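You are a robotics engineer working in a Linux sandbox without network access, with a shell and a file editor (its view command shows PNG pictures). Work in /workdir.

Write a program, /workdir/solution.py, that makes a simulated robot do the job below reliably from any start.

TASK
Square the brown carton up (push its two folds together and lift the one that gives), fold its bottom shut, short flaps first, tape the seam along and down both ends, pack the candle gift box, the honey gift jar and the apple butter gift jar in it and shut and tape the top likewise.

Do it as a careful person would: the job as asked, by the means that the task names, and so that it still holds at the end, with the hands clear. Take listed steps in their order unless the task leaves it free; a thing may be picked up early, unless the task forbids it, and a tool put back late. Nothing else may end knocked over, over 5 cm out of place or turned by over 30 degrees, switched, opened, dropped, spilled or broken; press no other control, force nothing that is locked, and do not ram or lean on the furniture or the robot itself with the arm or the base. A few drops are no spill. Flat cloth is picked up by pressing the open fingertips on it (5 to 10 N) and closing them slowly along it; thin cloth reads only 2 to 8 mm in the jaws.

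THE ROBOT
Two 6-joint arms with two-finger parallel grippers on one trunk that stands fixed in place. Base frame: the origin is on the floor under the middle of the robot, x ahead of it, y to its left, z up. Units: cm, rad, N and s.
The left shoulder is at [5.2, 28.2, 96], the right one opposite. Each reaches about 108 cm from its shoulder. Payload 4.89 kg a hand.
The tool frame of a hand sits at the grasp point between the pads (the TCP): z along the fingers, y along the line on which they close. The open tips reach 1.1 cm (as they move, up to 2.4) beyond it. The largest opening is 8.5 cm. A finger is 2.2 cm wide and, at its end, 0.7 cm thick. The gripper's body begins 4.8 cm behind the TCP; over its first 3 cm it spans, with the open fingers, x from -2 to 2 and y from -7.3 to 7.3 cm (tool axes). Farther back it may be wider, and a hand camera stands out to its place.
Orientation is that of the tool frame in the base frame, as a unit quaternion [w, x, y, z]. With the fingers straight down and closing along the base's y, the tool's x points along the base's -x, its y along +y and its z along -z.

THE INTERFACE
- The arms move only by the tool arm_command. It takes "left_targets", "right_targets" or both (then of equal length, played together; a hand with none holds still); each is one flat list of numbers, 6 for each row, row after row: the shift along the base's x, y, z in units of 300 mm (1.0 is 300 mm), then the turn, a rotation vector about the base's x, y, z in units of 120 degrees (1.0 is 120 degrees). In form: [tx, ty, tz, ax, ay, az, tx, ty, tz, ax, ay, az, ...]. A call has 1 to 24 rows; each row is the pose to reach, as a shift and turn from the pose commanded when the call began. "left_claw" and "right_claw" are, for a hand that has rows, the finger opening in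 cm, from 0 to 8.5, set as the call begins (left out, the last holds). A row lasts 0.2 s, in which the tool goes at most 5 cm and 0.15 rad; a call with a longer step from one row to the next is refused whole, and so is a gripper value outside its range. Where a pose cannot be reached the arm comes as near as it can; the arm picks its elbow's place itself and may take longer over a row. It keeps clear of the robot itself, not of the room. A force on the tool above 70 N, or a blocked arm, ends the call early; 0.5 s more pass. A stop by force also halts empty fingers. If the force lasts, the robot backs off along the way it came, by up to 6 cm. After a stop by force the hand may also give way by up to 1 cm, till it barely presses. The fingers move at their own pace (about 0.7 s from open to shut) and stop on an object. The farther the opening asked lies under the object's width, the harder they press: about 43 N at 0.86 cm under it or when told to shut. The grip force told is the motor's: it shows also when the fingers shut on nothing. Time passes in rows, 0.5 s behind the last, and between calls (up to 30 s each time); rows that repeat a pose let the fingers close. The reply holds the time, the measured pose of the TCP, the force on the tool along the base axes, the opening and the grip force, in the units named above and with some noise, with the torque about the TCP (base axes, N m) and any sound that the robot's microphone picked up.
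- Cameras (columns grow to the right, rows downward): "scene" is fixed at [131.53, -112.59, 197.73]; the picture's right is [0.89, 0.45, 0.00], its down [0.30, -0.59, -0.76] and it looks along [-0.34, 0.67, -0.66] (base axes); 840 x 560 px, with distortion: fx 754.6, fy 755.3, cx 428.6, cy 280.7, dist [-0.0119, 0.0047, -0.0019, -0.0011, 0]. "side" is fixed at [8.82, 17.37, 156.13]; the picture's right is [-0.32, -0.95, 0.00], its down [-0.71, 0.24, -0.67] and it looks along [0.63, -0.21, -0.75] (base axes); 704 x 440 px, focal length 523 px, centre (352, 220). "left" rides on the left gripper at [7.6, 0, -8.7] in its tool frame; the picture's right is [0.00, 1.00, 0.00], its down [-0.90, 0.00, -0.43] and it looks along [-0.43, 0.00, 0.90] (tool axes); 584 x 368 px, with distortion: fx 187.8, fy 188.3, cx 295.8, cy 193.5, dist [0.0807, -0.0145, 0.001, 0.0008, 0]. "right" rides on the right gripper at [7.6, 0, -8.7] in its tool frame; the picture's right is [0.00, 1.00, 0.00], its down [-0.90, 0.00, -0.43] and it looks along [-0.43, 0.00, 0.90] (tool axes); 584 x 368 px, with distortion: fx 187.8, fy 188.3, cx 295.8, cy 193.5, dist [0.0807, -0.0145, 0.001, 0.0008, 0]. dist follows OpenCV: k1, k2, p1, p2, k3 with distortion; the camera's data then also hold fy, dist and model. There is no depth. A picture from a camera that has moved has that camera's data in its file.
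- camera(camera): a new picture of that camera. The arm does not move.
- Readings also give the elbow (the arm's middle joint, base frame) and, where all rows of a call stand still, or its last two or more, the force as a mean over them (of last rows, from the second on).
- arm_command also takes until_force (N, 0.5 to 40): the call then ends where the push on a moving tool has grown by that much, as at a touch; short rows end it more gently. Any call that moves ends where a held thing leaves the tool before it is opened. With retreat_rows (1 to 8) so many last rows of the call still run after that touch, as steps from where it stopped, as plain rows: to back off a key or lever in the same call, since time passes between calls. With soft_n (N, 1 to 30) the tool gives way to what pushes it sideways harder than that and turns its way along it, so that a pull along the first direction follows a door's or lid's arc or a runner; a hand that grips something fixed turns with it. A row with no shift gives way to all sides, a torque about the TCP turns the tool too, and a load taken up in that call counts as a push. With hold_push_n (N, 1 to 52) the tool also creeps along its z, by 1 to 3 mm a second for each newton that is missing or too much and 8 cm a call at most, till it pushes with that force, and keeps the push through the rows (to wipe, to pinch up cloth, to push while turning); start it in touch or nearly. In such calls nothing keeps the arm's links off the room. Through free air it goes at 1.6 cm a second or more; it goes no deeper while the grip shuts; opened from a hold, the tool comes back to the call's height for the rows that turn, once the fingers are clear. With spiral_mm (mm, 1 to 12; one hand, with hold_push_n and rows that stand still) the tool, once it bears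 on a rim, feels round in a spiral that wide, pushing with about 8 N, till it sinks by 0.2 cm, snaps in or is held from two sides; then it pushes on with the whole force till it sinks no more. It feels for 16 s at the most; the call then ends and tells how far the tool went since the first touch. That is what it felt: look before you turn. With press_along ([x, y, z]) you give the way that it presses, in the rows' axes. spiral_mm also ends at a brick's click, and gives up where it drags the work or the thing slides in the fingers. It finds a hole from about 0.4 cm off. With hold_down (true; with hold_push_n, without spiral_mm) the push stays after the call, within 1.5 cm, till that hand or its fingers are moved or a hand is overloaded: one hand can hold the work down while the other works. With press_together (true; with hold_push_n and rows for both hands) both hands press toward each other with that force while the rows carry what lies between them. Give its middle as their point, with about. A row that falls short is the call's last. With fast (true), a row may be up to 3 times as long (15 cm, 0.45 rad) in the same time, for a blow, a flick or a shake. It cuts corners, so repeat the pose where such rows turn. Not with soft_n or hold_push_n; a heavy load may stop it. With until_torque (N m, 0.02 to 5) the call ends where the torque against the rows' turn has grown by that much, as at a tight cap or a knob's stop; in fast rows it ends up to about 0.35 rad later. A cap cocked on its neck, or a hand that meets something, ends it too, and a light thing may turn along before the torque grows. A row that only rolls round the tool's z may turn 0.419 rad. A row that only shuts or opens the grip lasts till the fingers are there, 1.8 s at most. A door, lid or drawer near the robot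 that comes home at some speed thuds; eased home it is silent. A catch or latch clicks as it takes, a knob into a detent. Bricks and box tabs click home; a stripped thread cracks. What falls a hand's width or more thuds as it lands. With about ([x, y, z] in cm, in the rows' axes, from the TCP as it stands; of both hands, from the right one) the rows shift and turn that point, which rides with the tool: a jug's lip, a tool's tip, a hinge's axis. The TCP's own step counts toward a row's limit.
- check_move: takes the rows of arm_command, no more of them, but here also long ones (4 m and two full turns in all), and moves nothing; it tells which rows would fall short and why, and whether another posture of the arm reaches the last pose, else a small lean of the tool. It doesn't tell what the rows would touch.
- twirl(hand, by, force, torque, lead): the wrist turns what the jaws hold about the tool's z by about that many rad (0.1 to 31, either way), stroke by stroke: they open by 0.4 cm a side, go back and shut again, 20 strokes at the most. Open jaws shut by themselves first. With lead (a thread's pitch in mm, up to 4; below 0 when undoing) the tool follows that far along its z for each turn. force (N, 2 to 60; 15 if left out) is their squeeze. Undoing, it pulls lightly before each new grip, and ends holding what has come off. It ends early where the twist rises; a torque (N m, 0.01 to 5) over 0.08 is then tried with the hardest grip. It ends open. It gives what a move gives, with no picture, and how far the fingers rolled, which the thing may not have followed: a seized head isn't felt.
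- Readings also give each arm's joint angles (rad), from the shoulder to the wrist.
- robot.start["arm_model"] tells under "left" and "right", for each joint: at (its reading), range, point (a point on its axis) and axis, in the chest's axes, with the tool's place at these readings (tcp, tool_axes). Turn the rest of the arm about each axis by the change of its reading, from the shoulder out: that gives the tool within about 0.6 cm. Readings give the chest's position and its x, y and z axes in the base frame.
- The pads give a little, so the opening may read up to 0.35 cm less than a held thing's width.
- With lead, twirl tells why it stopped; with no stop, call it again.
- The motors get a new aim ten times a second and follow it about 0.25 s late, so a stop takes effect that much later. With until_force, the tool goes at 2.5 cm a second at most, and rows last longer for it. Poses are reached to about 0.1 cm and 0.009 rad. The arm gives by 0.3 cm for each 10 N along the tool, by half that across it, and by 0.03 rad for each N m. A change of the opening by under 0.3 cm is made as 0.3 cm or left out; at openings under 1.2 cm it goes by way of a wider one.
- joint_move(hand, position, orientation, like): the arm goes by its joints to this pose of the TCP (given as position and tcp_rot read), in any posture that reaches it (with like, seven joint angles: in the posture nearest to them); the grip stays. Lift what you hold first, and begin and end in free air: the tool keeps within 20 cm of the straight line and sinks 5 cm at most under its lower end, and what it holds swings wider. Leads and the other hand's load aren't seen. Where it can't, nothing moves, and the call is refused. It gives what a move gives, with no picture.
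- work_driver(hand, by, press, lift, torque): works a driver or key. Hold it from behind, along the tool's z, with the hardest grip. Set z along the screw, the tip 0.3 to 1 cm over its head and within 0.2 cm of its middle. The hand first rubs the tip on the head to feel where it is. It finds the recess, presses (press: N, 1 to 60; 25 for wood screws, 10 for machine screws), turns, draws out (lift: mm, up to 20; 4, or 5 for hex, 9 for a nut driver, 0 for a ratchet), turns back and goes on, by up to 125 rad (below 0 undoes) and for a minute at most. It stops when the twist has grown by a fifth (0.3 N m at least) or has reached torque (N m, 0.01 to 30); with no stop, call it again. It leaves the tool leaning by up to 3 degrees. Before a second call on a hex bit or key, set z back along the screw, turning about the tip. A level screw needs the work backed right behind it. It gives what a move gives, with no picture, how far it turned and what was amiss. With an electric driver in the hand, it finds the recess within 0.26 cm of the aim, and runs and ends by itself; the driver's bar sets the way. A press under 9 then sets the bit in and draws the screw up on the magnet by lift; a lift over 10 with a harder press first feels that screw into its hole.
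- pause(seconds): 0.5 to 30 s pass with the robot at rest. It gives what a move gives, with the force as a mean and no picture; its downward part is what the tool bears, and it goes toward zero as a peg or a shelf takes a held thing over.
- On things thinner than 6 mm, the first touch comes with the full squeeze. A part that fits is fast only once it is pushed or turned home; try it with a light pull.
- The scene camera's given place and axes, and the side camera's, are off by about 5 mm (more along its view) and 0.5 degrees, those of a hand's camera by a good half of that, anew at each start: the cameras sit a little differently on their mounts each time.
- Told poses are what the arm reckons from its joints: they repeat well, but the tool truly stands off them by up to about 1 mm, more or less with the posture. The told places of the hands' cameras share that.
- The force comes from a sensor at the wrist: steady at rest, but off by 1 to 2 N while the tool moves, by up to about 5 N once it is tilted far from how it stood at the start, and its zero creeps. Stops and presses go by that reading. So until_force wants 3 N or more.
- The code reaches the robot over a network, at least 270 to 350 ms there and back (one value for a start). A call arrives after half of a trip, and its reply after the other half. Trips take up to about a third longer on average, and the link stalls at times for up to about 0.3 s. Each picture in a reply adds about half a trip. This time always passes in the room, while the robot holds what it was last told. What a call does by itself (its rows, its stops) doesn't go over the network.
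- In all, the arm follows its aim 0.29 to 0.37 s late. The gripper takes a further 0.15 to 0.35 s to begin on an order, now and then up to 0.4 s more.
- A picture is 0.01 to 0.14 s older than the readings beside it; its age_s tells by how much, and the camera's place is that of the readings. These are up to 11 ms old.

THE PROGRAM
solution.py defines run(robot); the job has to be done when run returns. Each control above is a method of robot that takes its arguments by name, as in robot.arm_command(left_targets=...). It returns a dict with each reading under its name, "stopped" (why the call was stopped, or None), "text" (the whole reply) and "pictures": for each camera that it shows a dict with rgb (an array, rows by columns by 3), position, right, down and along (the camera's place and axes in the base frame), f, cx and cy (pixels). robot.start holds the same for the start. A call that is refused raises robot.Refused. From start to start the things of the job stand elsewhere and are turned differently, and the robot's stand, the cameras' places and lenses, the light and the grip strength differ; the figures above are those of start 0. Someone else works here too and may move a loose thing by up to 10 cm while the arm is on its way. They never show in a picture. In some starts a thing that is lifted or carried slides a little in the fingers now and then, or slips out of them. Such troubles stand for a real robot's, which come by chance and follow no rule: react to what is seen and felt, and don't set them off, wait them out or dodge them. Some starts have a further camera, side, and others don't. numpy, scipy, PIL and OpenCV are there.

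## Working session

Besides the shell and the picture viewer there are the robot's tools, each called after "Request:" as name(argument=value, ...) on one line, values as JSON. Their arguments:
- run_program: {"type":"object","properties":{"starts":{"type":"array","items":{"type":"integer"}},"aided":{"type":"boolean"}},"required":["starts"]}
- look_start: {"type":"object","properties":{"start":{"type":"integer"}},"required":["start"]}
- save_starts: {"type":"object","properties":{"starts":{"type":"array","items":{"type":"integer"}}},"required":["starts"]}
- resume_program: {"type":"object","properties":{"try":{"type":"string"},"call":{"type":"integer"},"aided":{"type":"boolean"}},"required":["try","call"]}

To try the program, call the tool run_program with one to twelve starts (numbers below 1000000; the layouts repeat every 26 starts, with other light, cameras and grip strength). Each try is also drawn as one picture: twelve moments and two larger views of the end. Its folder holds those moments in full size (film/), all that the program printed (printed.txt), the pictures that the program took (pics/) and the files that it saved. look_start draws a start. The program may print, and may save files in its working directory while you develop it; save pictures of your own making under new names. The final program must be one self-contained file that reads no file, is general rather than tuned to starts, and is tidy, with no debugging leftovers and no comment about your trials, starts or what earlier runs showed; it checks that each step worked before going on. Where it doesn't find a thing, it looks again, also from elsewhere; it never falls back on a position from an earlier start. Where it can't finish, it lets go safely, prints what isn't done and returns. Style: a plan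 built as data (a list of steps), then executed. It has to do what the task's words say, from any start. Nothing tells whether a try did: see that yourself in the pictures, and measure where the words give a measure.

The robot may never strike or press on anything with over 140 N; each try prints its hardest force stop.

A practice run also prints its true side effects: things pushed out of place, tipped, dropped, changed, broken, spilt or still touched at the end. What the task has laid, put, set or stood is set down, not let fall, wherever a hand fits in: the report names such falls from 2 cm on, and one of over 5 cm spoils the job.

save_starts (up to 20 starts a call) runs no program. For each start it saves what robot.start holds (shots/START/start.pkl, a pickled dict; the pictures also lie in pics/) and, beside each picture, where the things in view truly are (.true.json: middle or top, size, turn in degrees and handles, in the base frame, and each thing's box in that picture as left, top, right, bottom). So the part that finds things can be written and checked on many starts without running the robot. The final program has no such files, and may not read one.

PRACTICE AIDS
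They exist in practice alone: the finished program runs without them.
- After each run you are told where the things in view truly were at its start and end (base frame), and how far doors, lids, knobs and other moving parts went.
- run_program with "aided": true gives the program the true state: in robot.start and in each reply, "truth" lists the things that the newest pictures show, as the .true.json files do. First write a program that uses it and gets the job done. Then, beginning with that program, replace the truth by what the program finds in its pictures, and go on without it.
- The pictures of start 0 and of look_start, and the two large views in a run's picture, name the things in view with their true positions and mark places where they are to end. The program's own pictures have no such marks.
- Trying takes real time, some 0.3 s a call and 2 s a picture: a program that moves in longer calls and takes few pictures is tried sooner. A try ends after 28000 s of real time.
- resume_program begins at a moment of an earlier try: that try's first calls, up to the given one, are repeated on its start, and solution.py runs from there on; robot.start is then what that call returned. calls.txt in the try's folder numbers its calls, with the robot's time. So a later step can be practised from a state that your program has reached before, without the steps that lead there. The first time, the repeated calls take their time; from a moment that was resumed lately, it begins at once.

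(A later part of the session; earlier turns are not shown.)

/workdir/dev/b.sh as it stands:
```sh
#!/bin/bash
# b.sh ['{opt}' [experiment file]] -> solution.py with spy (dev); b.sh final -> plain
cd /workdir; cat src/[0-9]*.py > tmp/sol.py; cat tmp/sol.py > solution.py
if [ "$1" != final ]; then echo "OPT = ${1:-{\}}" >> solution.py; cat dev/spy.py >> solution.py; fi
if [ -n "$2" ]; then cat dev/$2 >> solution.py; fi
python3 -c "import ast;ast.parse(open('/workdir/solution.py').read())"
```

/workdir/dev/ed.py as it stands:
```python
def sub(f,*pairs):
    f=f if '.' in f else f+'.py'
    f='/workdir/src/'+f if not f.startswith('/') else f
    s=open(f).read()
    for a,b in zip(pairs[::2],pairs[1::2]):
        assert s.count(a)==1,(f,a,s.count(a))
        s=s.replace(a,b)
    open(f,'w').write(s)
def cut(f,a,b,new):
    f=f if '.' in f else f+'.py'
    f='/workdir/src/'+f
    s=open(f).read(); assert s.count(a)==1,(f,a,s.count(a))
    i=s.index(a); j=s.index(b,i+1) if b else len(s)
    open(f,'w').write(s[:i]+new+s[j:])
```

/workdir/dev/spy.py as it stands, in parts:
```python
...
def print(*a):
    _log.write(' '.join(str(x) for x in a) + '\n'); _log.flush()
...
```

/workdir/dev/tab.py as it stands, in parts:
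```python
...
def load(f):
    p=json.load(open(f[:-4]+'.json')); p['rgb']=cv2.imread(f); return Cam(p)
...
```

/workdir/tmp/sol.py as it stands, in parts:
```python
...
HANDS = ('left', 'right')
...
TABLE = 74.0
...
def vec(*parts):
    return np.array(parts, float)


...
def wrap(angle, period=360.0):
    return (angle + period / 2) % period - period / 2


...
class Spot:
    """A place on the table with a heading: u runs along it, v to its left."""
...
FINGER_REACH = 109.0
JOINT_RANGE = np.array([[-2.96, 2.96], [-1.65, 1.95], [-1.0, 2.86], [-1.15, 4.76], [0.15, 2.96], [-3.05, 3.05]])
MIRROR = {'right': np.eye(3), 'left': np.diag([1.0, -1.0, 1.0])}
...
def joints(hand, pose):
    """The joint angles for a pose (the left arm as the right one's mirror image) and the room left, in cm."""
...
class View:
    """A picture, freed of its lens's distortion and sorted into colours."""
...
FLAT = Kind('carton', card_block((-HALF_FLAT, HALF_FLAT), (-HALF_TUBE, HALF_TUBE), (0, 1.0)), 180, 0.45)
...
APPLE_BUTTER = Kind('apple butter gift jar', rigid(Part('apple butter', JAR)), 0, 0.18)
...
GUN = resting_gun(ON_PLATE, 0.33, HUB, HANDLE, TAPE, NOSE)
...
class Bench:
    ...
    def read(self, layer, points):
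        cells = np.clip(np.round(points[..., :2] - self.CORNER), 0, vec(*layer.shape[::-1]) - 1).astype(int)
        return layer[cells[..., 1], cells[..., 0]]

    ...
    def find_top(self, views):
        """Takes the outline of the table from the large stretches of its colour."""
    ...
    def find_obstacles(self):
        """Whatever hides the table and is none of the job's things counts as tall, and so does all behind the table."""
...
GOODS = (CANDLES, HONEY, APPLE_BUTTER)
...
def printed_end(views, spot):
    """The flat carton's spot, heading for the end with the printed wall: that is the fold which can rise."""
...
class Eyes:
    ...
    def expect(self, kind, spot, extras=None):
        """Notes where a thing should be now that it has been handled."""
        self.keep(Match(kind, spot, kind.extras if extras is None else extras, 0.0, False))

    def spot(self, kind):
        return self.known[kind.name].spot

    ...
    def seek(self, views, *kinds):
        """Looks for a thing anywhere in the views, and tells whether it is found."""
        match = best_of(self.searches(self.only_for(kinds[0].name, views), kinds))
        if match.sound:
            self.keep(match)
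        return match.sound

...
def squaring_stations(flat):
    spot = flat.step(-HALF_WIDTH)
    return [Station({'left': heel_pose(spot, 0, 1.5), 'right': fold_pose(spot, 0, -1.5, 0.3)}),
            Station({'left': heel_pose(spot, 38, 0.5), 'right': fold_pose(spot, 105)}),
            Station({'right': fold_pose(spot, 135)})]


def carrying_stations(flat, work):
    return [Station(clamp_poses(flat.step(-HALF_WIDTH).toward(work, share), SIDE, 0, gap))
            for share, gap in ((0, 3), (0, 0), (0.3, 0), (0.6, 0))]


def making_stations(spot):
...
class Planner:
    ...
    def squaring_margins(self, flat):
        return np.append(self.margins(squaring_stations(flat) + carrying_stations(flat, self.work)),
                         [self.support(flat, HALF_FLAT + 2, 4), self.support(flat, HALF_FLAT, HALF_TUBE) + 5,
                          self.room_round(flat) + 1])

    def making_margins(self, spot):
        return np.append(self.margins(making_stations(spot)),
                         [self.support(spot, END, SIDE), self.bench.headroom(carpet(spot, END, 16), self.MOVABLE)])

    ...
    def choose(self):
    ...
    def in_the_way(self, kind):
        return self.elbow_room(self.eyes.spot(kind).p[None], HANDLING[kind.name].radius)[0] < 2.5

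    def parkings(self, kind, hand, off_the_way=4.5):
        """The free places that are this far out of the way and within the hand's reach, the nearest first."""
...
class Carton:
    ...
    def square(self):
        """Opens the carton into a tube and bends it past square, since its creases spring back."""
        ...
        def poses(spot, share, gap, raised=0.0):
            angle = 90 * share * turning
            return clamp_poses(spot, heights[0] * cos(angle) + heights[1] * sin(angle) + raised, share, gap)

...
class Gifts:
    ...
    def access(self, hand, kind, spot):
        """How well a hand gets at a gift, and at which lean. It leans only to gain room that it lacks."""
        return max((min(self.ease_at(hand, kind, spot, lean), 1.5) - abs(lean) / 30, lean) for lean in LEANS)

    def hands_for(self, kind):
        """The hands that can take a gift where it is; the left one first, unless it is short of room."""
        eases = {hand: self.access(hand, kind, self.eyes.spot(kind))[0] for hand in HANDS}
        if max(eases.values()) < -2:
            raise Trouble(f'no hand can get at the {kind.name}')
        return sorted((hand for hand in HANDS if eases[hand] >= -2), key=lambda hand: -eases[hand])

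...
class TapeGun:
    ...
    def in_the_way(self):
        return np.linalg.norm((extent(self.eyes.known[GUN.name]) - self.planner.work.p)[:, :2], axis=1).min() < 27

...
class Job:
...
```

```bash
cd /workdir; grep -l "choose" tmp/*.py | grep -v sol; cat tmp/lib.py; ls -t tmp/t*.py | head -3; for f in $(grep -l "choose" tmp/t*.py | tail -2); do echo "== $f"; cat $f; done; cat src/5_eyes.py
```

```text
tmp/t26.py
tmp/t27.py
tmp/t4.py
tmp/t9.py
import math
import re
import numpy as np
import cv2
from scipy.spatial.transform import Rotation as Rot

def V(*a): return np.array(a, float)
def unit(v):
    v = np.asarray(v, float); return v / np.linalg.norm(v)
def rotv(v): return Rot.from_rotvec(np.asarray(v, float)).as_matrix()
def logr(R): return Rot.from_matrix(R).as_rotvec()
def quat_mat(q): return Rot.from_quat([q[1], q[2], q[3], q[0]]).as_matrix()
def mat_quat(R):
    x, y, z, w = Rot.from_matrix(R).as_quat(); return [w, x, y, z]
def frame(z, y=None, x=None):
    z = unit(z)
    if y is not None:
        y = unit(y - z * np.dot(y, z)); return np.column_stack([np.cross(y, z), y, z])
    x = unit(x - z * np.dot(x, z)); return np.column_stack([x, np.cross(z, x), z])

class Cam:
    def __init__(s, p):
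        s.rgb = p.get('rgb')
        s.pos = np.array(p['position'], float)
        s.R = np.array([p['right'], p['down'], p['along']], float)
        s.K = np.array([[p['f'], 0, p['cx']], [0, p.get('fy', p['f']), p['cy']], [0, 0, 1]], float)
        s.dist = np.array(p.get('dist', [0] * 5), float)
    def project(s, P):
        P = np.atleast_2d(P); c = (P - s.pos) @ s.R.T
        x, y = c[:, 0] / c[:, 2], c[:, 1] / c[:, 2]
        k1, k2, p1, p2, k3 = s.dist; r = x * x + y * y
        g = 1 + k1 * r + k2 * r * r + k3 * r ** 3
        xd = x * g + 2 * p1 * x * y + p2 * (r + 2 * x * x); yd = y * g + p1 * (r + 2 * y * y) + 2 * p2 * x * y
        return np.column_stack([s.K[0, 0] * xd + s.K[0, 2], s.K[1, 1] * yd + s.K[1, 2]])
    def rays(s, uv):
        uv = np.asarray(uv, float).reshape(-1, 1, 2)
        n = cv2.undistortPoints(uv, s.K, s.dist).reshape(-1, 2)
        return np.column_stack([n, np.ones(len(n))]) @ s.R
    def on_plane(s, uv, z):
        d = s.rays(uv); return s.pos + d * ((z - s.pos[2]) / d[:, 2])[:, None]
    def ortho(s, x0, x1, y0, y1, z, res):
        X, Y = np.meshgrid(np.arange(x0, x1, res), np.arange(y1, y0, -res))
        P = np.column_stack([X.ravel(), Y.ravel(), np.full(X.size, z)])
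        uv = s.project(P).astype(np.float32)
        c = (P - s.pos) @ s.R.T
        uv[(c[:, 2] < 0.1) | (np.hypot(c[:, 0], c[:, 1]) > 2.0 * c[:, 2])] = -100
        return cv2.remap(s.rgb, uv[:, 0].reshape(X.shape), uv[:, 1].reshape(X.shape), cv2.INTER_LINEAR)
UP = V(0, 0, 1)
LIMITS = np.array([[-2.967, 2.967], [-1.658, 1.955], [0.035, 2.862], [-1.152, 4.765], [-2.967, 2.967], [-3.054, 3.054]])
MIRROR = np.diag([1.0, -1.0, 1.0])

def ik(h, p, R, wrist=1):
    if h == 'left': p, R = MIRROR @ p, MIRROR @ R @ MIRROR
    x, z = R[:, 0], R[:, 2]
    w2 = p - 24.2 * z - V(6, -42, 96)
    r = math.hypot(w2[0], w2[1])
    if r < 14: return None, -99
    q1 = math.atan2(w2[1], w2[0]) - math.asin(13.4 / r)
    e = V(math.cos(q1), math.sin(q1), 0); n = V(-e[1], e[0], 0)
    q5 = wrist * math.acos(np.clip(z @ n, -1, 1))
    psi = math.atan2(-wrist * (z @ e), -wrist * z[2])
    m = e * math.cos(psi) - UP * math.sin(psi)
    q6 = math.atan2(np.cross(-m, x) @ z, -m @ x)
    a, b = w2 @ e - 10 * (m @ e), w2[2] - 10 * m[2]
    d = math.hypot(a, b)
    q3 = math.acos(np.clip((d * d - 42.5 ** 2 - 39.2 ** 2) / (2 * 42.5 * 39.2), -1, 1))
    q2 = math.atan2(a, b) - math.atan2(39.2 * math.sin(q3), 42.5 + 39.2 * math.cos(q3))
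    q4 = (q2 + q3 - psi + 1.33) % (2 * math.pi) - 1.33
    return V(q1, q2, q3, q4, q5, q6), 81.7 - d

def fk(h, q):
    e = V(math.cos(q[0]), math.sin(q[0]), 0); n = V(-e[1], e[0], 0)
    psi = q[1] + q[2] - q[3]; m = e * math.cos(psi) - UP * math.sin(psi)
    s = V(6, -42, 96)
    el = s + 42.5 * (e * math.sin(q[1]) + UP * math.cos(q[1]))
    w1 = el + 39.2 * (e * math.sin(q[1] + q[2]) + UP * math.cos(q[1] + q[2]))
    w2 = w1 + 10 * m + 13.4 * n
    z = n * math.cos(q[4]) - math.sin(q[4]) * (e * math.sin(psi) + UP * math.cos(psi))
    R = frame(z, x=rotv(z * q[5]) @ -m); p = w2 + 24.2 * z
    return (MIRROR @ p, MIRROR @ R @ MIRROR) if h == 'left' else (p, R)

def swing(h, a, b, step=4.0, turn=0.13):
    qa, qb = ik(h, *a)[0], ik(h, *b)[0]
    n = max(1, math.ceil(np.abs(qb - qa).max() / turn))
    while True:
        path = [(a[0] + (b[0] - a[0]) * k / n, fk(h, qa + (qb - qa) * k / n)[1]) for k in range(n + 1)]
        path[0], path[-1] = a, b
        if all(np.linalg.norm(q[0] - p[0]) <= step and np.linalg.norm(logr(q[1] @ p[1].T)) <= turn for p, q in zip(path, path[1:])): return path[1:]
        n += 1

def arm_balls(h, p, R):
    q, reach = ik(h, p, R)
    if q is None: return None
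    e = V(math.cos(q[0]), math.sin(q[0]), 0); n = V(-e[1], e[0], 0)
    psi = q[1] + q[2] - q[3]; m = e * math.cos(psi) - UP * math.sin(psi)
    s = V(6, -42, 96)
    el = s + 42.5 * (e * math.sin(q[1]) + UP * math.cos(q[1]))
    w1 = el + 39.2 * (e * math.sin(q[1] + q[2]) + UP * math.cos(q[1] + q[2]))
    B = [(*(s + (el - s) * k + 13.8 * n), 6.2) for k in (0.5, 0.75, 1.0)] + [(*(el + 6 * n), 6.2), (*el, 6.2)]
    B += [(*(el + (w1 - el) * k + 0.7 * n), 4.5) for k in (0.2, 0.36, 0.52, 0.68, 0.84)]
    B += [(*(w1 + k * n), 4.5) for k in (-1.5, 4, 9)] + [(*(w1 + 13.4 * n + k * m), 4.5) for k in (-1.5, 4)]
    B = np.array(B)
    if h == 'left': B[:, 1] *= -1
    T = np.array([(0, 0, -25.7, 4.5), (0, 0, -20, 4.3), (0, 0, -15, 4.0), (0, 0, -11, 4.0), (7.8, 0, -9.5, 2.6), (4.5, 0, -11.5, 2.0), (0, 3.5, -6, 2.5), (0, -3.5, -6, 2.5)])
    T[:, :3] = p + T[:, :3] @ R.T
    return np.vstack([B, T]), q, reach
HANDS = ('left', 'right')

def between(a, b, step=4.0, turn=0.13):
    d = b[0] - a[0]; w = logr(b[1] @ a[1].T)
    n = max(1, math.ceil(np.linalg.norm(d) / step - 1e-6), math.ceil(np.linalg.norm(w) / turn - 1e-6))
    return [(a[0] + d * k / n, rotv(w * k / n) @ a[1]) for k in range(1, n + 1)]

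class Rig:
    def __init__(s, robot):
        s.robot = robot; s.r = robot.start; s.truth = {}; s.axes = np.eye(3); s.origin = V(0, 0, 0)
        s.note(robot.start)
        s.cmd = {h: s.pose(h) for h in HANDS}
    def note(s, r):
        if 'left_position' in r: s.r = r
        t = r.get('truth')
        if t:
            for k in (t['things'] if isinstance(t, dict) else t): s.truth[k['name']] = k
        return r
    def pose(s, h): return V(*s.r[h + '_position']), quat_mat(s.r[h + '_tcp_rot'])
    def force(s, h): return V(*s.r[h + '_contact_force'])
    def sync(s, h): s.cmd[h] = s.pose(h)
    def show(s, tag='', hands=HANDS):
        r = s.r
        print(tag, 't=%.1f' % r['t'], 'STOP ' + str(r['stopped'])[10:62] if r.get('stopped') else '', *[
            '| %s p %.1f %.1f %.1f e%.1f F %.1f %.1f %.1f w%.1f' % (h[0], *(s.axes.T @ (s.pose(h)[0] - s.origin)), np.linalg.norm(s.cmd[h][0] - s.pose(h)[0]),
             *(s.axes.T @ s.force(h)), r[h + '_grip_width']) for h in hands])
    def rows(s, paths, claws=None, **kw):
        n = max(len(p) for p in paths.values())
        paths = {h: list(p) + [p[-1]] * (n - len(p)) for h, p in paths.items()}
        i = 0
        while i < n:
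            args = dict(kw)
            for h, p in paths.items():
                p0, R0 = s.cmd[h]
                args[h + '_targets'] = [float(x) for q, R in p[i:i + 24] for x in (*((q - p0) / 30), *(logr(R @ R0.T) / (2 * math.pi / 3)))]
                if claws and h in claws and i == 0: args[h + '_claw'] = claws[h]
            r = s.note(s.robot.arm_command(**args))
            for h, p in paths.items(): s.cmd[h] = p[i:i + 24][-1]
            extra = [l for l in r['text'].split('\n') if not l.startswith(('t:', 'left_', 'right_', 'chest', 'stopped in')) and 'joints allow' not in l]
            if extra: print('   !!', extra)
            if r['stopped'] or 'out of reach' in r['text'] or 'soft_n' in kw or 'hold_push_n' in kw:
                for h in paths: s.sync(h)
            if not r['stopped']: i += 24
            elif 'left the tool' in r['stopped']:
                print('   (left the tool)'); i += max(int(re.search(r'row (\d+)', r['stopped'])[1]) - 2, 0); claws = None
            else: break
        return r
    def go(s, h, *poses, step=4.0, turn=0.13, claw=None, **kw):
        path = []; a = s.cmd[h]
        for b in poses:
            b = (V(*b[0]), a[1] if b[1] is None else b[1])
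            path += between(a, b, step, turn); a = b
        return s.rows({h: path}, None if claw is None else {h: claw}, **kw)
    def both(s, left, right, step=4.0, turn=0.13, claws=None, **kw):
        paths = {'left': [], 'right': []}; a = dict(s.cmd)
        for b in zip(left, right):
            b = {h: (V(*x[0]), a[h][1] if x[1] is None else x[1]) for h, x in zip(HANDS, b)}
            n = max(len(between(a[h], b[h], step, turn)) for h in HANDS)
            for h in HANDS:
                d = b[h][0] - a[h][0]; w = logr(b[h][1] @ a[h][1].T)
                paths[h] += [(a[h][0] + d * k / n, rotv(w * k / n) @ a[h][1]) for k in range(1, n + 1)]
            a = b
        return s.rows(paths, claws, **kw)
    def shift(s, h, d, **kw): return s.go(h, (s.cmd[h][0] + V(*d), None), **kw)
    def claw(s, h, w, n=1): return s.rows({h: [s.cmd[h]] * n}, {h: w})
    def jump(s, h, p, R, like=None):
        kw = {} if like is None else {'like': [float(x) for x in like]}
        r = s.note(s.robot.joint_move(hand=h, position=[float(x) for x in p], orientation=[float(x) for x in mat_quat(R)], **kw))
        s.sync(h); return r
    def look(s, name):
        return Cam(s.note(s.robot.camera(camera=name))['pictures'][name])
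    def aim(s, h, eye, at, right):
        along = unit(V(*at) - V(*eye)); right = unit(V(*right) - along * np.dot(right, along))
        C = np.column_stack([right, np.cross(along, right), along])
        T = np.column_stack([[0, 1, 0], unit([-0.9032, 0, -0.4292]), unit([-0.4292, 0, 0.9032])])
        R = C @ T.T
        return V(*eye) - R @ V(7.6, 0, -8.7), R
    def swing(s, goals, claws=None):
        paths = {h: swing(h, s.cmd[h], b) for h, b in goals.items()}
        return s.rows(paths, claws)
def tr(g, tag=''):
    T = g.truth; r = g.r.get('truth') or []
    now = {t['name'] for t in r}
    def a(n):
        n = 'brown carton ' + n
        return ('%.0f' % T[n]['now'] + ('' if n in now else '?')) if n in T else '-'
    c = T.get('brown carton', {})
    print('   T', tag, 'wall', wall(g), 'bot', *[a(s + ' bottom flap') for s in ('left', 'right', 'front', 'back')],
          'top', *[a(s + ' top flap') for s in ('left', 'right', 'front', 'back')], 'c', c.get('centre'), c.get('yaw'), c.get('tilt'), '' if 'brown carton' in now else '?')
def pq(g, h, p, R):
    q, m = ik(h, V(*p), R); print('   ik', h, np.round(q, 2), round(m, 1))
import sys, io
_out = sys.stdout
def print(*a, **k):
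    _out.write(' '.join(str(x) for x in a) + '\n'); _out.flush()

def wall(g):
    for t in g.r.get('truth') or []:
        if t['name'] in ('brown carton right wall', 'brown carton left wall'): return t['now']
def cframe(g):
    c = g.truth['brown carton']; yaw = math.radians(c['yaw']); O = V(*c['centre'][:2], 74)
    u = V(math.cos(yaw), math.sin(yaw), 0); v = np.cross(UP, u)
    g.origin = O; g.axes = np.column_stack([u, v, UP]); return O, u, v
def rad(d): return math.radians(d)
def setframe(g, x, y, yaw):
    yaw = rad(yaw); O = V(x, y, 74); u = V(math.cos(yaw), math.sin(yaw), 0); v = np.cross(UP, u)
    g.origin = O; g.axes = np.column_stack([u, v, UP]); return O, u, v
def chk(tag, L=None, R=None):
    out = []; B = {}
    for h, x in (('left', L), ('right', R)):
        if x is None: continue
        B[h], q, m = arm_balls(h, *x)
        out.append('%s q%s reach %.1f low %.1f' % (h[0], np.round(q, 1), m, (B[h][:, 2] - B[h][:, 3]).min() - 74))
    if len(B) == 2:
        a, b = B['left'], B['right']; out.append('gap %.1f' % (np.linalg.norm(a[:, None, :3] - b[None, :, :3], axis=2) - a[:, None, 3] - b[None, :, 3]).min())
    print('   chk', tag, *out)
def tip_reach(w): return float(np.interp(w, [0, 3, 5, 7, 8.5], [2.4, 2.3, 2.05, 1.6, 1.1]))
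def fold_pose(O, u, th, pen=0.0, depth=1.5, lean=0):
    t = rad(th); l = rad(lean); v = np.cross(UP, u)
    R = rotv(-v * l) @ frame(-UP, x=u)
    n = u * math.cos(l) + UP * math.sin(l)
    c = O + u * (11 + 15 * math.cos(t)) + UP * (0.35 + 15 * math.sin(t))
    c = c + n * (0.35 * max(math.cos(l - t + math.pi / 2), math.sin(l)) - pen)
    return c - R @ V(-1.1, 0, 2.05 - depth), R
def square1(g):
    O, u, v = cframe(g)
    R0 = frame(-UP, x=-u); R1 = frame(-UP, x=u)
    pL = O + u * -13.0 + UP * 3.2; pR = O + u * 28.3 + UP * 3.2
    g.both([(pL + UP * 8, R0), (pL, R0)], [(pR + UP * 8, R1), (pR, R1)], claws={'left': 5, 'right': 5})
    for h in HANDS:
        g.shift(h, (0, 0, -3), step=0.3, until_force=4); g.shift(h, (0, 0, 0.05))
    g.shift('right', -u * 4, step=0.25, until_force=8); g.show('met')
    pl, pr = g.pose('left')[0], g.pose('right')[0]
    O = pl + u * 12.1; O[2] = 74; g.origin = O
    g.both([(pl + u * 1.4, R0)], [(pr - u * 1.65, R1)], step=0.2); g.show(wall(g))
    L = []; Rr = []
    for th, pen, depth, lp in ((5, 1.65, 1.0, 1.4), (10, 1.6, 1.0, 1.4), (20, 1.0, 1.0, 0.8), (30, 0.5, 1.3, 0.4), (45, 0.3, 1.6, 0.2), (60, 0.1, 1.6, 0.0)):
        L.append((pl + u * lp, R0)); Rr.append(fold_pose(O, u, th, pen, depth))
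    g.both(L, Rr, step=0.6); g.show(wall(g)); tr(g)
    b = rad(38); RL = rotv(-v * b) @ R0
    pl2 = O + u * -11.5 + UP * (0.25 + 2.2 * math.sin(b)) - RL @ V(-1.1, 0, 2.05)
    g.go('left', (pl - u * 0.5, R0), (pl2 - u * 0.5, RL), (pl2, RL), step=1, turn=0.08); g.show(wall(g)); tr(g)
    lean = lambda th: float(np.interp(th, [60, 85, 105, 115, 135], [0, 25, 45, 55, 55]))
    for a in (70, 85, 105, 115, 135): pq(g, 'right', *fold_pose(O, u, a, 0, 1.6, lean(a)))
    g.go('right', *[fold_pose(O, u, a, 0.1, 1.6, lean(a)) for a in range(65, 106, 5)], step=1.3); g.show(wall(g)); tr(g)
    g.look('scene')
    g.both([(pl2 - u * 6 + UP * 3, RL), (pl2 - u * 14 + UP * 12, RL)], [fold_pose(O, u, a, 0.2, 1.6, lean(a)) for a in (108, 112)], step=2); g.show(wall(g)); tr(g)
    for k, hold in enumerate((0, 10, 0)):
        g.go('right', *[fold_pose(O, u, a, 0.2, 1.6, lean(a)) for a in range(115, 136, 5)], step=1.0); g.show(wall(g)); tr(g)
        if k == 0: g.look('scene')
        if hold: g.note(g.robot.pause(seconds=hold)); g.show()
        g.go('right', *[fold_pose(O, u, a, 0.2, 1.6, lean(a)) for a in range(130, 109, -5)], step=1.0); g.show(wall(g))
    g.go('right', *[fold_pose(O, u, a, 0.0 if a > 95 else -0.2, 1.6, lean(a)) for a in range(105, 59, -5)], step=1.3); g.show(wall(g)); tr(g)
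    g.note(g.robot.pause(seconds=10)); tr(g)
ROLLER = V(23.35, -3.45, 0)
def gun_truth(g):
    t = g.truth['red tape gun']; yaw = rad(t['yaw']); a = V(math.cos(yaw), math.sin(yaw), 0); b = np.cross(UP, a)
    o = V(*t['centre']) - 9.3 * a - 2.1 * b; o[2] = 76.9
    return o, np.column_stack([a, b, UP])
BETA = rad(45)
GRIP = (V(3.5, 0, 0.4), frame(V(math.sin(BETA), 0, -math.cos(BETA)), x=V(1, 0, 1)))
def tool_of_gun(o, G): return o + G @ GRIP[0], G @ GRIP[1]
def gun_pose(roller, t, alpha):
    al = rad(alpha); a = -UP * math.cos(al) - t * math.sin(al); c = np.cross(UP, t)
    G = np.column_stack([a, np.cross(c, a), c])
    return tool_of_gun(roller - G @ ROLLER, G)
def ft(g, h='right'):
    print('     F', np.round(g.axes.T @ g.force(h), 1), 'T', np.round(g.axes.T @ V(*g.r[h + '_ft_torque']), 2), 'w', g.r[h + '_grip_width'], g.r[h + '_grip_force'])
def take_gun(g):
    o, G = gun_truth(g)
    p, R = tool_of_gun(o, G); pq(g, 'right', p, R)
    g.go('right', (p + UP * 12 - R[:, 2] * 3, R), claw=5.5); g.look('right')
    o, G = gun_truth(g); p, R = tool_of_gun(o, G); print(g.truth['red tape gun'])
    g.go('right', (p - R[:, 2] * 3 + UP * 3, R), (p, R), step=1.5); g.show()
    g.claw('right', 0, 2); g.show(); ft(g); g.look('right')
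    g.shift('right', (0, 0, 10), step=1.5); g.show(); ft(g); g.look('right'); print(g.truth['red tape gun'])
def roll_pose(O, t, x, z, phi, f, al):
    n = -t * math.cos(rad(phi)) + UP * math.sin(rad(phi))
    a = -UP * math.cos(rad(al)) - t * math.sin(rad(al)); b = np.cross(np.cross(UP, t), a)
    give = f * (0.04 * a * (a @ n) + 0.12 * b * (b @ n))
    return gun_pose(O - t * x + UP * z + n * 1.25 - give, t, al)
def edge(x0, top, phi, r=0.45):
    return x0 - math.copysign(r, x0) + r * math.cos(rad(phi)), top - r + r * math.sin(rad(phi))
def tip_reach(w): return float(np.interp(w, [0, 3, 5, 7, 8.5], [2.4, 2.3, 2.05, 1.6, 1.1]))
def touch(P, n, R, w):
    k = -R.T @ n; tip = V(0, 0, tip_reach(w))
    return P - R @ tip + n * (1.1 * abs(k[0]) + (w / 2 + 0.7) * abs(k[1])), R
def side_pose(c, out, roll_axis, roll, gap, w=6.0, gamma=60):
    d = rotv(roll_axis * rad(roll)) @ -UP; z = -out * math.cos(rad(gamma)) + d * math.sin(rad(gamma))
    return touch(c + out * (11.35 + gap), out, frame(z, x=out), w)
def tip_poses(c, u, roll, gap): return side_pose(c, -u, u, roll, gap), side_pose(c, u, u, roll, gap)
def two(g, pairs, **kw): return g.both([p[0] for p in pairs], [p[1] for p in pairs], **kw)
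def yaw_dir(d): return V(math.cos(rad(d)), math.sin(rad(d)), 0)
def flap_pose(c, out, half, th, r, lean, w, gap=0.0):
    t = rad(th); l = rad(lean)
    d = UP * math.cos(t) - out * math.sin(t); n = out * math.cos(t) + UP * math.sin(t)
    R = frame(-UP * math.cos(l) - out * math.sin(l), x=out)
    return touch(c + out * half + d * r + n * (0.35 + gap), n, R, w)
tmp/t39.py
tmp/t38.py
tmp/t37.py
== tmp/t4.py
from sol import *
import pickle,time,sys
class R:
    def __init__(s,d): s.start=d
for s in range(26):
    d=pickle.load(open(f'../shots/{s}/start.pkl','rb')); j=Job(R(d)); b=j.bench
    views=[View(p,b,1.0 if c in HANDS else 0.4) for c,p in d['pictures'].items()]
    b.find_top(views); ok=[j.eyes.seek(views,k) for k in (FLAT,GUN,*GOODS)]
    if not all(ok): print(s,ok); continue
    b.find_obstacles(); j.eyes.expect(FLAT,printed_end(views,j.eyes.spot(FLAT))); p=j.planner; t=time.time()
    try: p.choose()
    except Trouble as e: print(e)
    f=j.eyes.spot(FLAT); mm=p.making_margins(p.work); sm=p.squaring_margins(p.square)
    print(s,'flat %.0f %.0f %.0f'%(*f.p[:2],wrap(f.yaw)),'sq %.0f %.0f %.0f m%.1f@%d'%(*p.square.p[:2],wrap(p.square.yaw),sm.min(),sm.argmin()),'work %.0f %.0f %.0f m%.1f@%d'%(*p.work.p[:2],wrap(p.work.yaw),mm.min(),mm.argmin()),[int(p.in_the_way(k)) for k in GOODS] if p.busy is not None else '','%.0fs'%(time.time()-t))
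print(np.round(mm,1))
== tmp/t9.py
from off import *
from t8 import draw
ims=[]
for r in sys.argv[1:]:
    b,e,p=state(r,10); t=time.time(); p.choose(); print('%.1fs'%(time.time()-t),[round(x) for s in (p.square,p.work) for x in (*s.p[:2],s.yaw)],p.squaring_margins(p.square).min().round(1),p.making_margins(p.work).min().round(1))
    g=Gifts(None,e,p,None)
    for k in sorted(GOODS,key=lambda k:-norm(e.spot(k).p-p.work.p)):
        if p.in_the_way(k):
            pl=[(h,p.parking(k,h)) for h in g.hands_for(k)]; print(k.name,pl)
            e.expect(k,Spot(*[x for h,x in pl if x is not None][0][:2]))
    ims.append(draw(b,e,p,4))
cv2.imwrite('a.png',np.hstack(ims))
print(p.making_margins(p.work).round(1))
for sh in (0,.15,.25,.35,.5,.75,1): print(sh,[joints(h,q)[0].round(2) for h,q in clamp_poses(p.work,13,sh,0).items()])
# ---------------------------------------------------------------- finding the things

GOODS = (CANDLES, HONEY, APPLE_BUTTER)
# From how high, and from how far short of each quarter of the table, it is surveyed.
SURVEYS = ((46, 15), (50, 28), (36, 10))


def printed_end(views, spot):
    """The flat carton's spot, heading for the end with the printed wall: that is the fold which can rise."""
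    grid = np.dstack([*np.meshgrid(np.arange(2, 14, 0.15), np.arange(-4.5, 4.5, 0.15)), np.full((60, 80), 1.2)])

    def roughness(way):
        total = 0.0
        for view in views:
            light, card = (view.sample(view.colours[name], way.world(grid)) for name in ('light', 'card'))
            shown = cv2.erode(cv2.blur(card, (9, 9)), disc(4)) > 0.6
            detail = np.abs(light - cv2.blur(light, (9, 9))) / (light + 10)
            total += float(detail[shown].sum()) / max(shown.sum(), 1000)
        return total

    return max((spot, spot.step(yaw=180)), key=roughness)


def lid_end(views, kind, spot):
    """A lying jar's spot, heading for its lid, which is darker than honey and lighter than apple butter."""
    band = [[(u, JAR_RADIUS * sin(a), JAR_RADIUS * (1 + cos(a))) for a in range(-50, 51, 10)]
            for u in np.arange(1.9, 3, 0.2)]

    def light(way):
        lights = np.array([view.sample(view.colours['light'], way.world(band)) for view in views])
        votes = np.array([view.sample(view.evidence(kind.shape()[0].look), way.world(band)) for view in views])
        return np.percentile(lights[votes >= min(votes.max(), 0.5)], 35)

    return (min if kind is HONEY else max)((spot, spot.step(yaw=180)), key=light)


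class Eyes:
    """Finds the things in pictures and keeps where they are."""

    def __init__(self, robot, arms, bench):
        self.robot, self.arms, self.bench = robot, arms, bench
        self.fixed = [camera for camera in robot.start['pictures'] if camera not in HANDS]
        self.known, self.views = {}, []

    def take(self, *cameras):
        return [View(self.robot.camera(camera=camera)['pictures'][camera], self.bench, 1.0 if camera in HANDS else 0.3)
                for camera in cameras]

    def look_over(self, hand, place, height):
        """Pictures of a place from two points above it."""
        poses = overlook(hand, place, height + 8, 12), overlook(hand, place, height)
        return [view for pose in poses for view in self.look_from({hand: pose})]

    def look_from(self, goals):
        """Pictures by the hands from these poses, one after the other if the arms would be in each other's way."""
        goals = {hand: self.arms.raised(hand, pose) for hand, pose in goals.items()}
        if len(goals) > 1 and self.arms.free_route(goals) is None:
            return [view for hand, pose in goals.items() for view in self.look_from({hand: pose})]
        self.arms.travel(goals, dict.fromkeys(goals, 8.5))
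        return self.take(*goals)

    def only_for(self, name, views):
        """The views without the other things, whose colours could be taken for those of a small thing."""
        others = [points for other, points in self.bench.things.items() if other != name]
        return views if name == 'carton' else [view.blanked(others) for view in views]

    def keep(self, match):
        self.known[match.kind.name] = match
        self.bench.note(match.kind.name, extent(match))

    def expect(self, kind, spot, extras=None):
        """Notes where a thing should be now that it has been handled."""
        self.keep(Match(kind, spot, kind.extras if extras is None else extras, 0.0, False))

    def spot(self, kind):
        return self.known[kind.name].spot

    def astray(self, kind):
        """Whether a thing has been in a hand since it was last seen on the table."""
        return kind.name not in self.bench.things

    def survey(self, height, short):
        """Pictures of the whole table: of each quarter by a free hand, and by the fixed cameras."""
        cells = Bench.CELLS[self.bench.top & Bench.NEAR]
        along = np.linalg.svd(cells - cells.mean(axis=0), full_matrices=False)[2][0]
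        quarters = [part.mean(axis=0) for part in np.array_split(cells[np.argsort(cells @ along * along[1])], 4)]
        views = []
        for right, left in ((0, 2), (1, 3)):
            views += self.look_from({hand: overlook(hand, quarters[index], height, short)
                                     for hand, index in (('left', left), ('right', right)) if not self.arms.held[hand]})
        return views + self.take(*self.fixed)

    def searches(self, views, kinds):
        """The best fit for each form of a thing, wherever no other thing is known to be."""
        name, free = kinds[0].name, Bench.NEAR.copy()
        for other, points in self.bench.things.items():
            if other != name:
                free &= depth_inside(~self.bench.footprint(points)) > 1.5
        yaw = self.known[name].spot.yaw if name in self.known else 0.0
        return [search(views, kind, free, yaw) for kind in kinds]

    def seek(self, views, *kinds):
        """Looks for a thing anywhere in the views, and tells whether it is found."""
        match = best_of(self.searches(self.only_for(kinds[0].name, views), kinds))
        if match.sound:
            self.keep(match)
        return match.sound

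    def hunt(self, *kinds):
        """Finds a thing that is not where it was: over the place where a hand lost it, or else by surveys."""
        name = kinds[0].name
        lost = self.arms.lost.get(name)
        if lost and self.seek(self.look_over(*lost, 42) + self.take(*self.fixed), *kinds):
            return
        if not any(self.seek(self.survey(*survey), *kinds) for survey in SURVEYS):
            raise Trouble(f'the {name} is not to be found')

    def take_stock(self):
        """Maps the table and finds all that the job needs."""
        views = self.take(*HANDS, *self.fixed)
        self.bench.find_top(views)
        self.bench.find_obstacles()
        for survey in SURVEYS:
            views += self.survey(*survey)
            self.bench.find_top(views)
            missing = [kind.name for kind in (FLAT, GUN, *GOODS) if not self.seek(views, kind)]
            if not missing:
                self.bench.find_obstacles()
                self.expect(FLAT, printed_end(views, self.spot(FLAT)))
                return
        raise Trouble('not found: ' + ', '.join(missing))

    def sees_tape(self, spot, top):
        """Whether the last look from both ends shows a strip, unlike the card beside it, along and down both."""
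        def contrast(view, track):
            grid = spot.world([[(u, v, z) for v in (-1, 0, 1, -5.5, -4.5, -3.5, 3.5, 4.5, 5.5)] for u, z in track])
            layers = view.sample(view.colours['blueness'], grid), np.log(view.sample(view.colours['light'], grid) + 1)
            return sum(np.abs(np.median(layer[:, :3], axis=1) - np.median(layer[:, 3:], axis=1)) for layer in layers)

        seam = np.max([contrast(view, [(u, top) for u in range(-10, 11, 2)]) for view in self.views], axis=0)
        tabs = [contrast(view, [(side * END, top - down) for down in (1.5, 2.5, 3.5)])
                for view, side in zip(self.views, (-1, 1))]
        return min(seam.min(), np.min(tabs)) > 0.15

    def inspect(self, look, *kinds, tolerance=3.0):
        """Sees a thing in the near views that `look` takes of its last known place, and follows it if it has moved."""
        for _ in range(4):
            before = self.known[kinds[0].name]
            views = self.views = self.only_for(kinds[0].name, look(before))
            match = best_of([fit(views, kind, before.spot, before.extras if kind is before.kind else None)
                             for kind in kinds])
            if match.kind is not kinds[0]:
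                match = best_of([match, *self.searches(views, kinds)])
            if match.sound:
                self.keep(match)
                if match.spot.near(before.spot, tolerance, 12) and match.kind is before.kind:
                    return match
            elif not self.seek(views + self.take(*self.fixed), *kinds):
                self.hunt(*kinds)
        raise Trouble(f'the {kinds[0].name} is not to be seen as it should be')

    def inspect_from(self, hand, pose, kind):
        return self.inspect(lambda _: self.look_from({hand: pose}), kind).spot
```

```bash
cd /workdir/tmp; cat > t40.py <<'E'
import sol
from sol import *
import pickle,time,sys
class R:
    def __init__(s,d): s.start=d
for s in map(int,sys.argv[1:]):
    d=pickle.load(open(f'../shots/{s}/start.pkl','rb')); j=Job(R(d)); b=j.bench
    views=[View(p,b,1.0 if c in HANDS else 0.4) for c,p in d['pictures'].items()]
    b.find_top(views); ok=[j.eyes.seek(views,k) for k in (FLAT,GUN,*GOODS)]
    if not ok[0]: print(s,ok); continue
    b.find_obstacles(); j.eyes.expect(FLAT,printed_end(views,j.eyes.spot(FLAT))); p=j.planner
    out=[]
    for lim in (2.86,2.78):
        JOINT_RANGE[2,1]=lim
        try: p.choose()
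        except Trouble as e: out.append('X')
        mm=p.making_margins(p.work); sm=p.squaring_margins(p.square)
        st=squaring_stations(p.square)+carrying_stations(p.square,p.work)+making_stations(p.work)
        el=max(joints(h,q)[0][2] for x in st for h,q in x.poses.items())
        out.append('sq %.0f %.0f %.0f m%.1f'%(*p.square.p[:2],wrap(p.square.yaw),sm.min())+' wk %.0f %.0f %.0f m%.1f'%(*p.work.p[:2],wrap(p.work.yaw),mm.min())+' el %.2f'%el)
    print(s,' | '.join(out),flush=True)
E
(python3 t40.py $(seq 0 2 24) > a.txt & python3 t40.py $(seq 1 2 25) > b.txt; wait); cat a.txt b.txt | sort -n
```

```text
0 sq 81 -9 -53 m3.8 wk 66 -7 -45 m3.6 el 2.27 | sq 81 -9 -53 m3.8 wk 66 -7 -45 m3.6 el 2.27
1 sq 83 -21 -57 m3.9 wk 65 -10 -44 m3.9 el 2.32 | sq 83 -21 -57 m3.9 wk 65 -10 -44 m3.9 el 2.32
2 sq 86 -18 -65 m3.9 wk 65 -9 -45 m4.0 el 2.32 | sq 86 -18 -65 m3.9 wk 65 -9 -45 m4.0 el 2.32
3 sq 84 -17 -75 m4.9 wk 66 -9 -44 m3.9 el 2.30 | sq 84 -17 -75 m4.9 wk 66 -9 -44 m3.9 el 2.30
4 sq 47 -26 -74 m4.1 wk 54 -12 -51 m3.0 el 2.70 | sq 48 -24 -68 m4.2 wk 56 -14 -51 m2.4 el 2.62
5 sq 78 -7 -45 m3.9 wk 68 -5 -45 m1.0 el 2.21 | sq 78 -7 -45 m3.9 wk 68 -5 -45 m1.0 el 2.21
6 sq 79 -3 -53 m4.2 wk 68 -5 -45 m1.0 el 2.21 | sq 79 -3 -53 m4.2 wk 68 -5 -45 m1.0 el 2.21
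7 sq 78 -11 -45 m3.6 wk 68 -5 -45 m1.4 el 2.21 | sq 78 -11 -45 m3.6 wk 68 -5 -45 m1.4 el 2.21
8 sq 79 -17 -45 m3.9 wk 66 -9 -44 m4.0 el 2.30 | sq 79 -17 -45 m3.9 wk 66 -9 -44 m4.0 el 2.30
9 sq 78 -12 -42 m3.9 wk 67 -7 -45 m3.6 el 2.27 | sq 78 -12 -42 m3.9 wk 67 -7 -45 m3.6 el 2.27
10 sq 82 -19 -72 m2.2 wk 66 -9 -44 m4.0 el 2.31 | sq 82 -19 -72 m2.2 wk 66 -9 -44 m4.0 el 2.31
11 sq 75 -10 -39 m3.9 wk 66 -9 -44 m4.0 el 2.30 | sq 75 -10 -39 m3.9 wk 66 -9 -44 m4.0 el 2.30
12 sq 79 -24 -49 m3.9 wk 65 -10 -44 m3.8 el 2.33 | sq 79 -24 -49 m3.9 wk 65 -10 -44 m3.8 el 2.33
13 sq 57 -51 -89 m3.9 wk 58 -14 -51 m4.2 el 2.56 | sq 57 -51 -89 m3.9 wk 56 -15 -53 m3.9 el 2.63
14 sq 75 -7 -39 m3.9 wk 67 -7 -45 m4.0 el 2.27 | sq 75 -7 -39 m3.9 wk 67 -7 -45 m4.0 el 2.27
15 sq 76 -2 -45 m4.0 wk 66 -7 -45 m4.0 el 2.28 | sq 76 -2 -45 m4.0 wk 66 -7 -45 m4.0 el 2.28
16 sq 70 -1 -29 m3.9 wk 66 -7 -45 m4.2 el 2.34 | sq 70 -1 -29 m3.9 wk 66 -7 -45 m4.2 el 2.34
17 sq 82 -15 -56 m4.3 wk 67 -7 -45 m3.6 el 2.27 | sq 82 -15 -56 m4.3 wk 67 -7 -45 m3.6 el 2.27
18 sq 78 -15 -40 m2.7 wk 66 -9 -45 m3.9 el 2.31 | sq 78 -15 -40 m2.7 wk 66 -9 -45 m3.9 el 2.31
19 sq 82 -12 -56 m4.3 wk 67 -7 -45 m4.0 el 2.27 | sq 82 -12 -56 m4.3 wk 67 -7 -45 m4.0 el 2.27
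20 sq 79 -20 -45 m3.9 wk 65 -10 -44 m4.3 el 2.34 | sq 79 -20 -45 m3.9 wk 65 -10 -44 m4.3 el 2.34
21 sq 82 -12 -56 m4.3 wk 67 -7 -45 m4.0 el 2.27 | sq 82 -12 -56 m4.3 wk 67 -7 -45 m4.0 el 2.27
22 sq 79 -18 -51 m3.9 wk 65 -9 -45 m3.9 el 2.32 | sq 79 -18 -51 m3.9 wk 65 -9 -45 m3.9 el 2.32
23 sq 74 -11 -51 m3.9 wk 66 -7 -45 m4.0 el 2.28 | sq 74 -11 -51 m3.9 wk 66 -7 -45 m4.0 el 2.28
24 sq 84 -13 -56 m2.2 wk 68 -5 -45 m1.0 el 2.21 | sq 84 -13 -56 m2.2 wk 68 -5 -45 m1.0 el 2.21
25 sq 82 -16 -56 m4.0 wk 67 -7 -45 m3.6 el 2.26 | sq 82 -16 -56 m4.0 wk 67 -7 -45 m3.6 el 2.26
```

```bash
cd /workdir/dev; python3 - <<'E'
from ed import *
sub('2_arms','[-1.0, 2.86]','[-1.0, 2.77]')
E
cd /workdir; dev/b.sh final; cd tmp; cat > t41.py <<'E'
from sol import *
import pickle,time,sys
class R:
    def __init__(s,d): s.start=d
s=4
d=pickle.load(open(f'../shots/{s}/start.pkl','rb')); j=Job(R(d)); b=j.bench
views=[View(p,b,1.0 if c in HANDS else 0.4) for c,p in d['pictures'].items()]
b.find_top(views); ok=[j.eyes.seek(views,k) for k in (FLAT,GUN,*GOODS)]; print(ok)
b.find_obstacles(); j.eyes.expect(FLAT,printed_end(views,j.eyes.spot(FLAT))); p=j.planner
p.choose(); print(p.square,p.work)
for y in range(-40,-5,4):
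    row=[]
    for x in (25,27,29,31,33,35):
        j.eyes.expect(APPLE_BUTTER,Spot(x,y))
        a={h:j.gifts.access(h,APPLE_BUTTER,Spot(x,y)) for h in HANDS}
        h=max(HANDS,key=lambda h:a[h][0])
        row.append('%s%+3d %4.1f%s'%(h[0],a[h][1],a[h][0],' ' if b.read(b.inset,vec(x,y,TABLE)[None]).min()>1 else '*'))
    print(y,' | '.join(row))
E
python3 t41.py
```

```text
[True, True, True, True, True]
<sol.Spot object at 0x7f303c8570e0> <sol.Spot object at 0x7f303c857700>
-40 l +0  1.5* | l +0  1.5  | l +0  1.5  | l +0  1.5  | l +0  1.5  | l +0  1.5 
-36 l +0  1.5* | l +0  1.5  | l +0  1.5  | l +0  1.5  | l +0  1.5  | l +0  1.5 
-32 l +0  1.5* | l +0  1.5  | l +0  1.5  | l +0  1.5  | l +0  1.5  | l +0  1.5 
-28 l +0  1.5* | l +0  1.5  | l +0  1.5  | l +0  1.5  | l +0  1.5  | l +0  1.5 
-24 l +0  1.5* | l +0  1.5  | l +0  1.5  | l +0  1.5  | l +0  1.5  | l +0  1.5 
-20 l +0  1.5* | l +0  1.5  | l +0  1.5  | l +0  1.5  | l +0  1.5  | l +0  1.5 
-16 l +0  1.5* | l +0  1.5  | l +0  1.5  | l +0  1.5  | l +0  1.5  | l +0  1.5 
-12 l +0  1.5* | l +0  1.5  | l +0  1.5  | l +0  1.5  | l +0  1.5  | l +0  1.5 
-8 l +0  1.5* | l +0  1.5  | l +0  1.5  | l +0  1.5  | l +0  1.5  | l +0  1.5 
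```

```bash
cd /workdir/tmp; cat >> t41.py <<'E'
print()
for y in range(-44,-12,4):
    row=[]
    for x in (27,29,31,33,35):
        j.eyes.expect(APPLE_BUTTER,Spot(x,y))
        a=j.gifts.access('right',APPLE_BUTTER,Spot(x,y))
        row.append('r%+3d %4.1f'%(a[1],a[0]))
    print(y,' | '.join(row))
j.eyes.expect(APPLE_BUTTER,Spot(29.4,-30.6))
print(p.in_the_way(APPLE_BUTTER), j.gifts.hands_for(APPLE_BUTTER), [next(p.parkings(APPLE_BUTTER,h),None) for h in HANDS], j.gifts.access('right',APPLE_BUTTER,Spot(29.4,-30.6)))
E
python3 t41.py | tail -10
```

```text
-44 r-15  0.7 | r+15  1.0 | r+15  1.0 | r+15  1.0 | r +0  1.5
-40 r-15  0.7 | r+15  1.0 | r+15  1.0 | r+15  1.0 | r +0  1.5
-36 r-15  1.0 | r+15  1.0 | r+15  1.0 | r+15  1.0 | r +0  1.5
-32 r+15  1.0 | r+15  1.0 | r+15  1.0 | r +0  1.5 | r +0  1.5
-28 r+15  1.0 | r+15  1.0 | r +0  1.5 | r +0  1.5 | r +0  1.5
-24 r+15  1.0 | r +0  1.5 | r +0  1.5 | r +0  1.5 | r +0  1.5
-20 r +0  1.5 | r +0  1.5 | r +0  1.5 | r +0  1.5 | r +0  1.5
-16 r +0  1.5 | r +0  1.5 | r +0  1.5 | r +0  1.5 | r +0  1.5
True ['left', 'right'] [None, array([ 78., -32.,  74.])] (1.0, 15)
```

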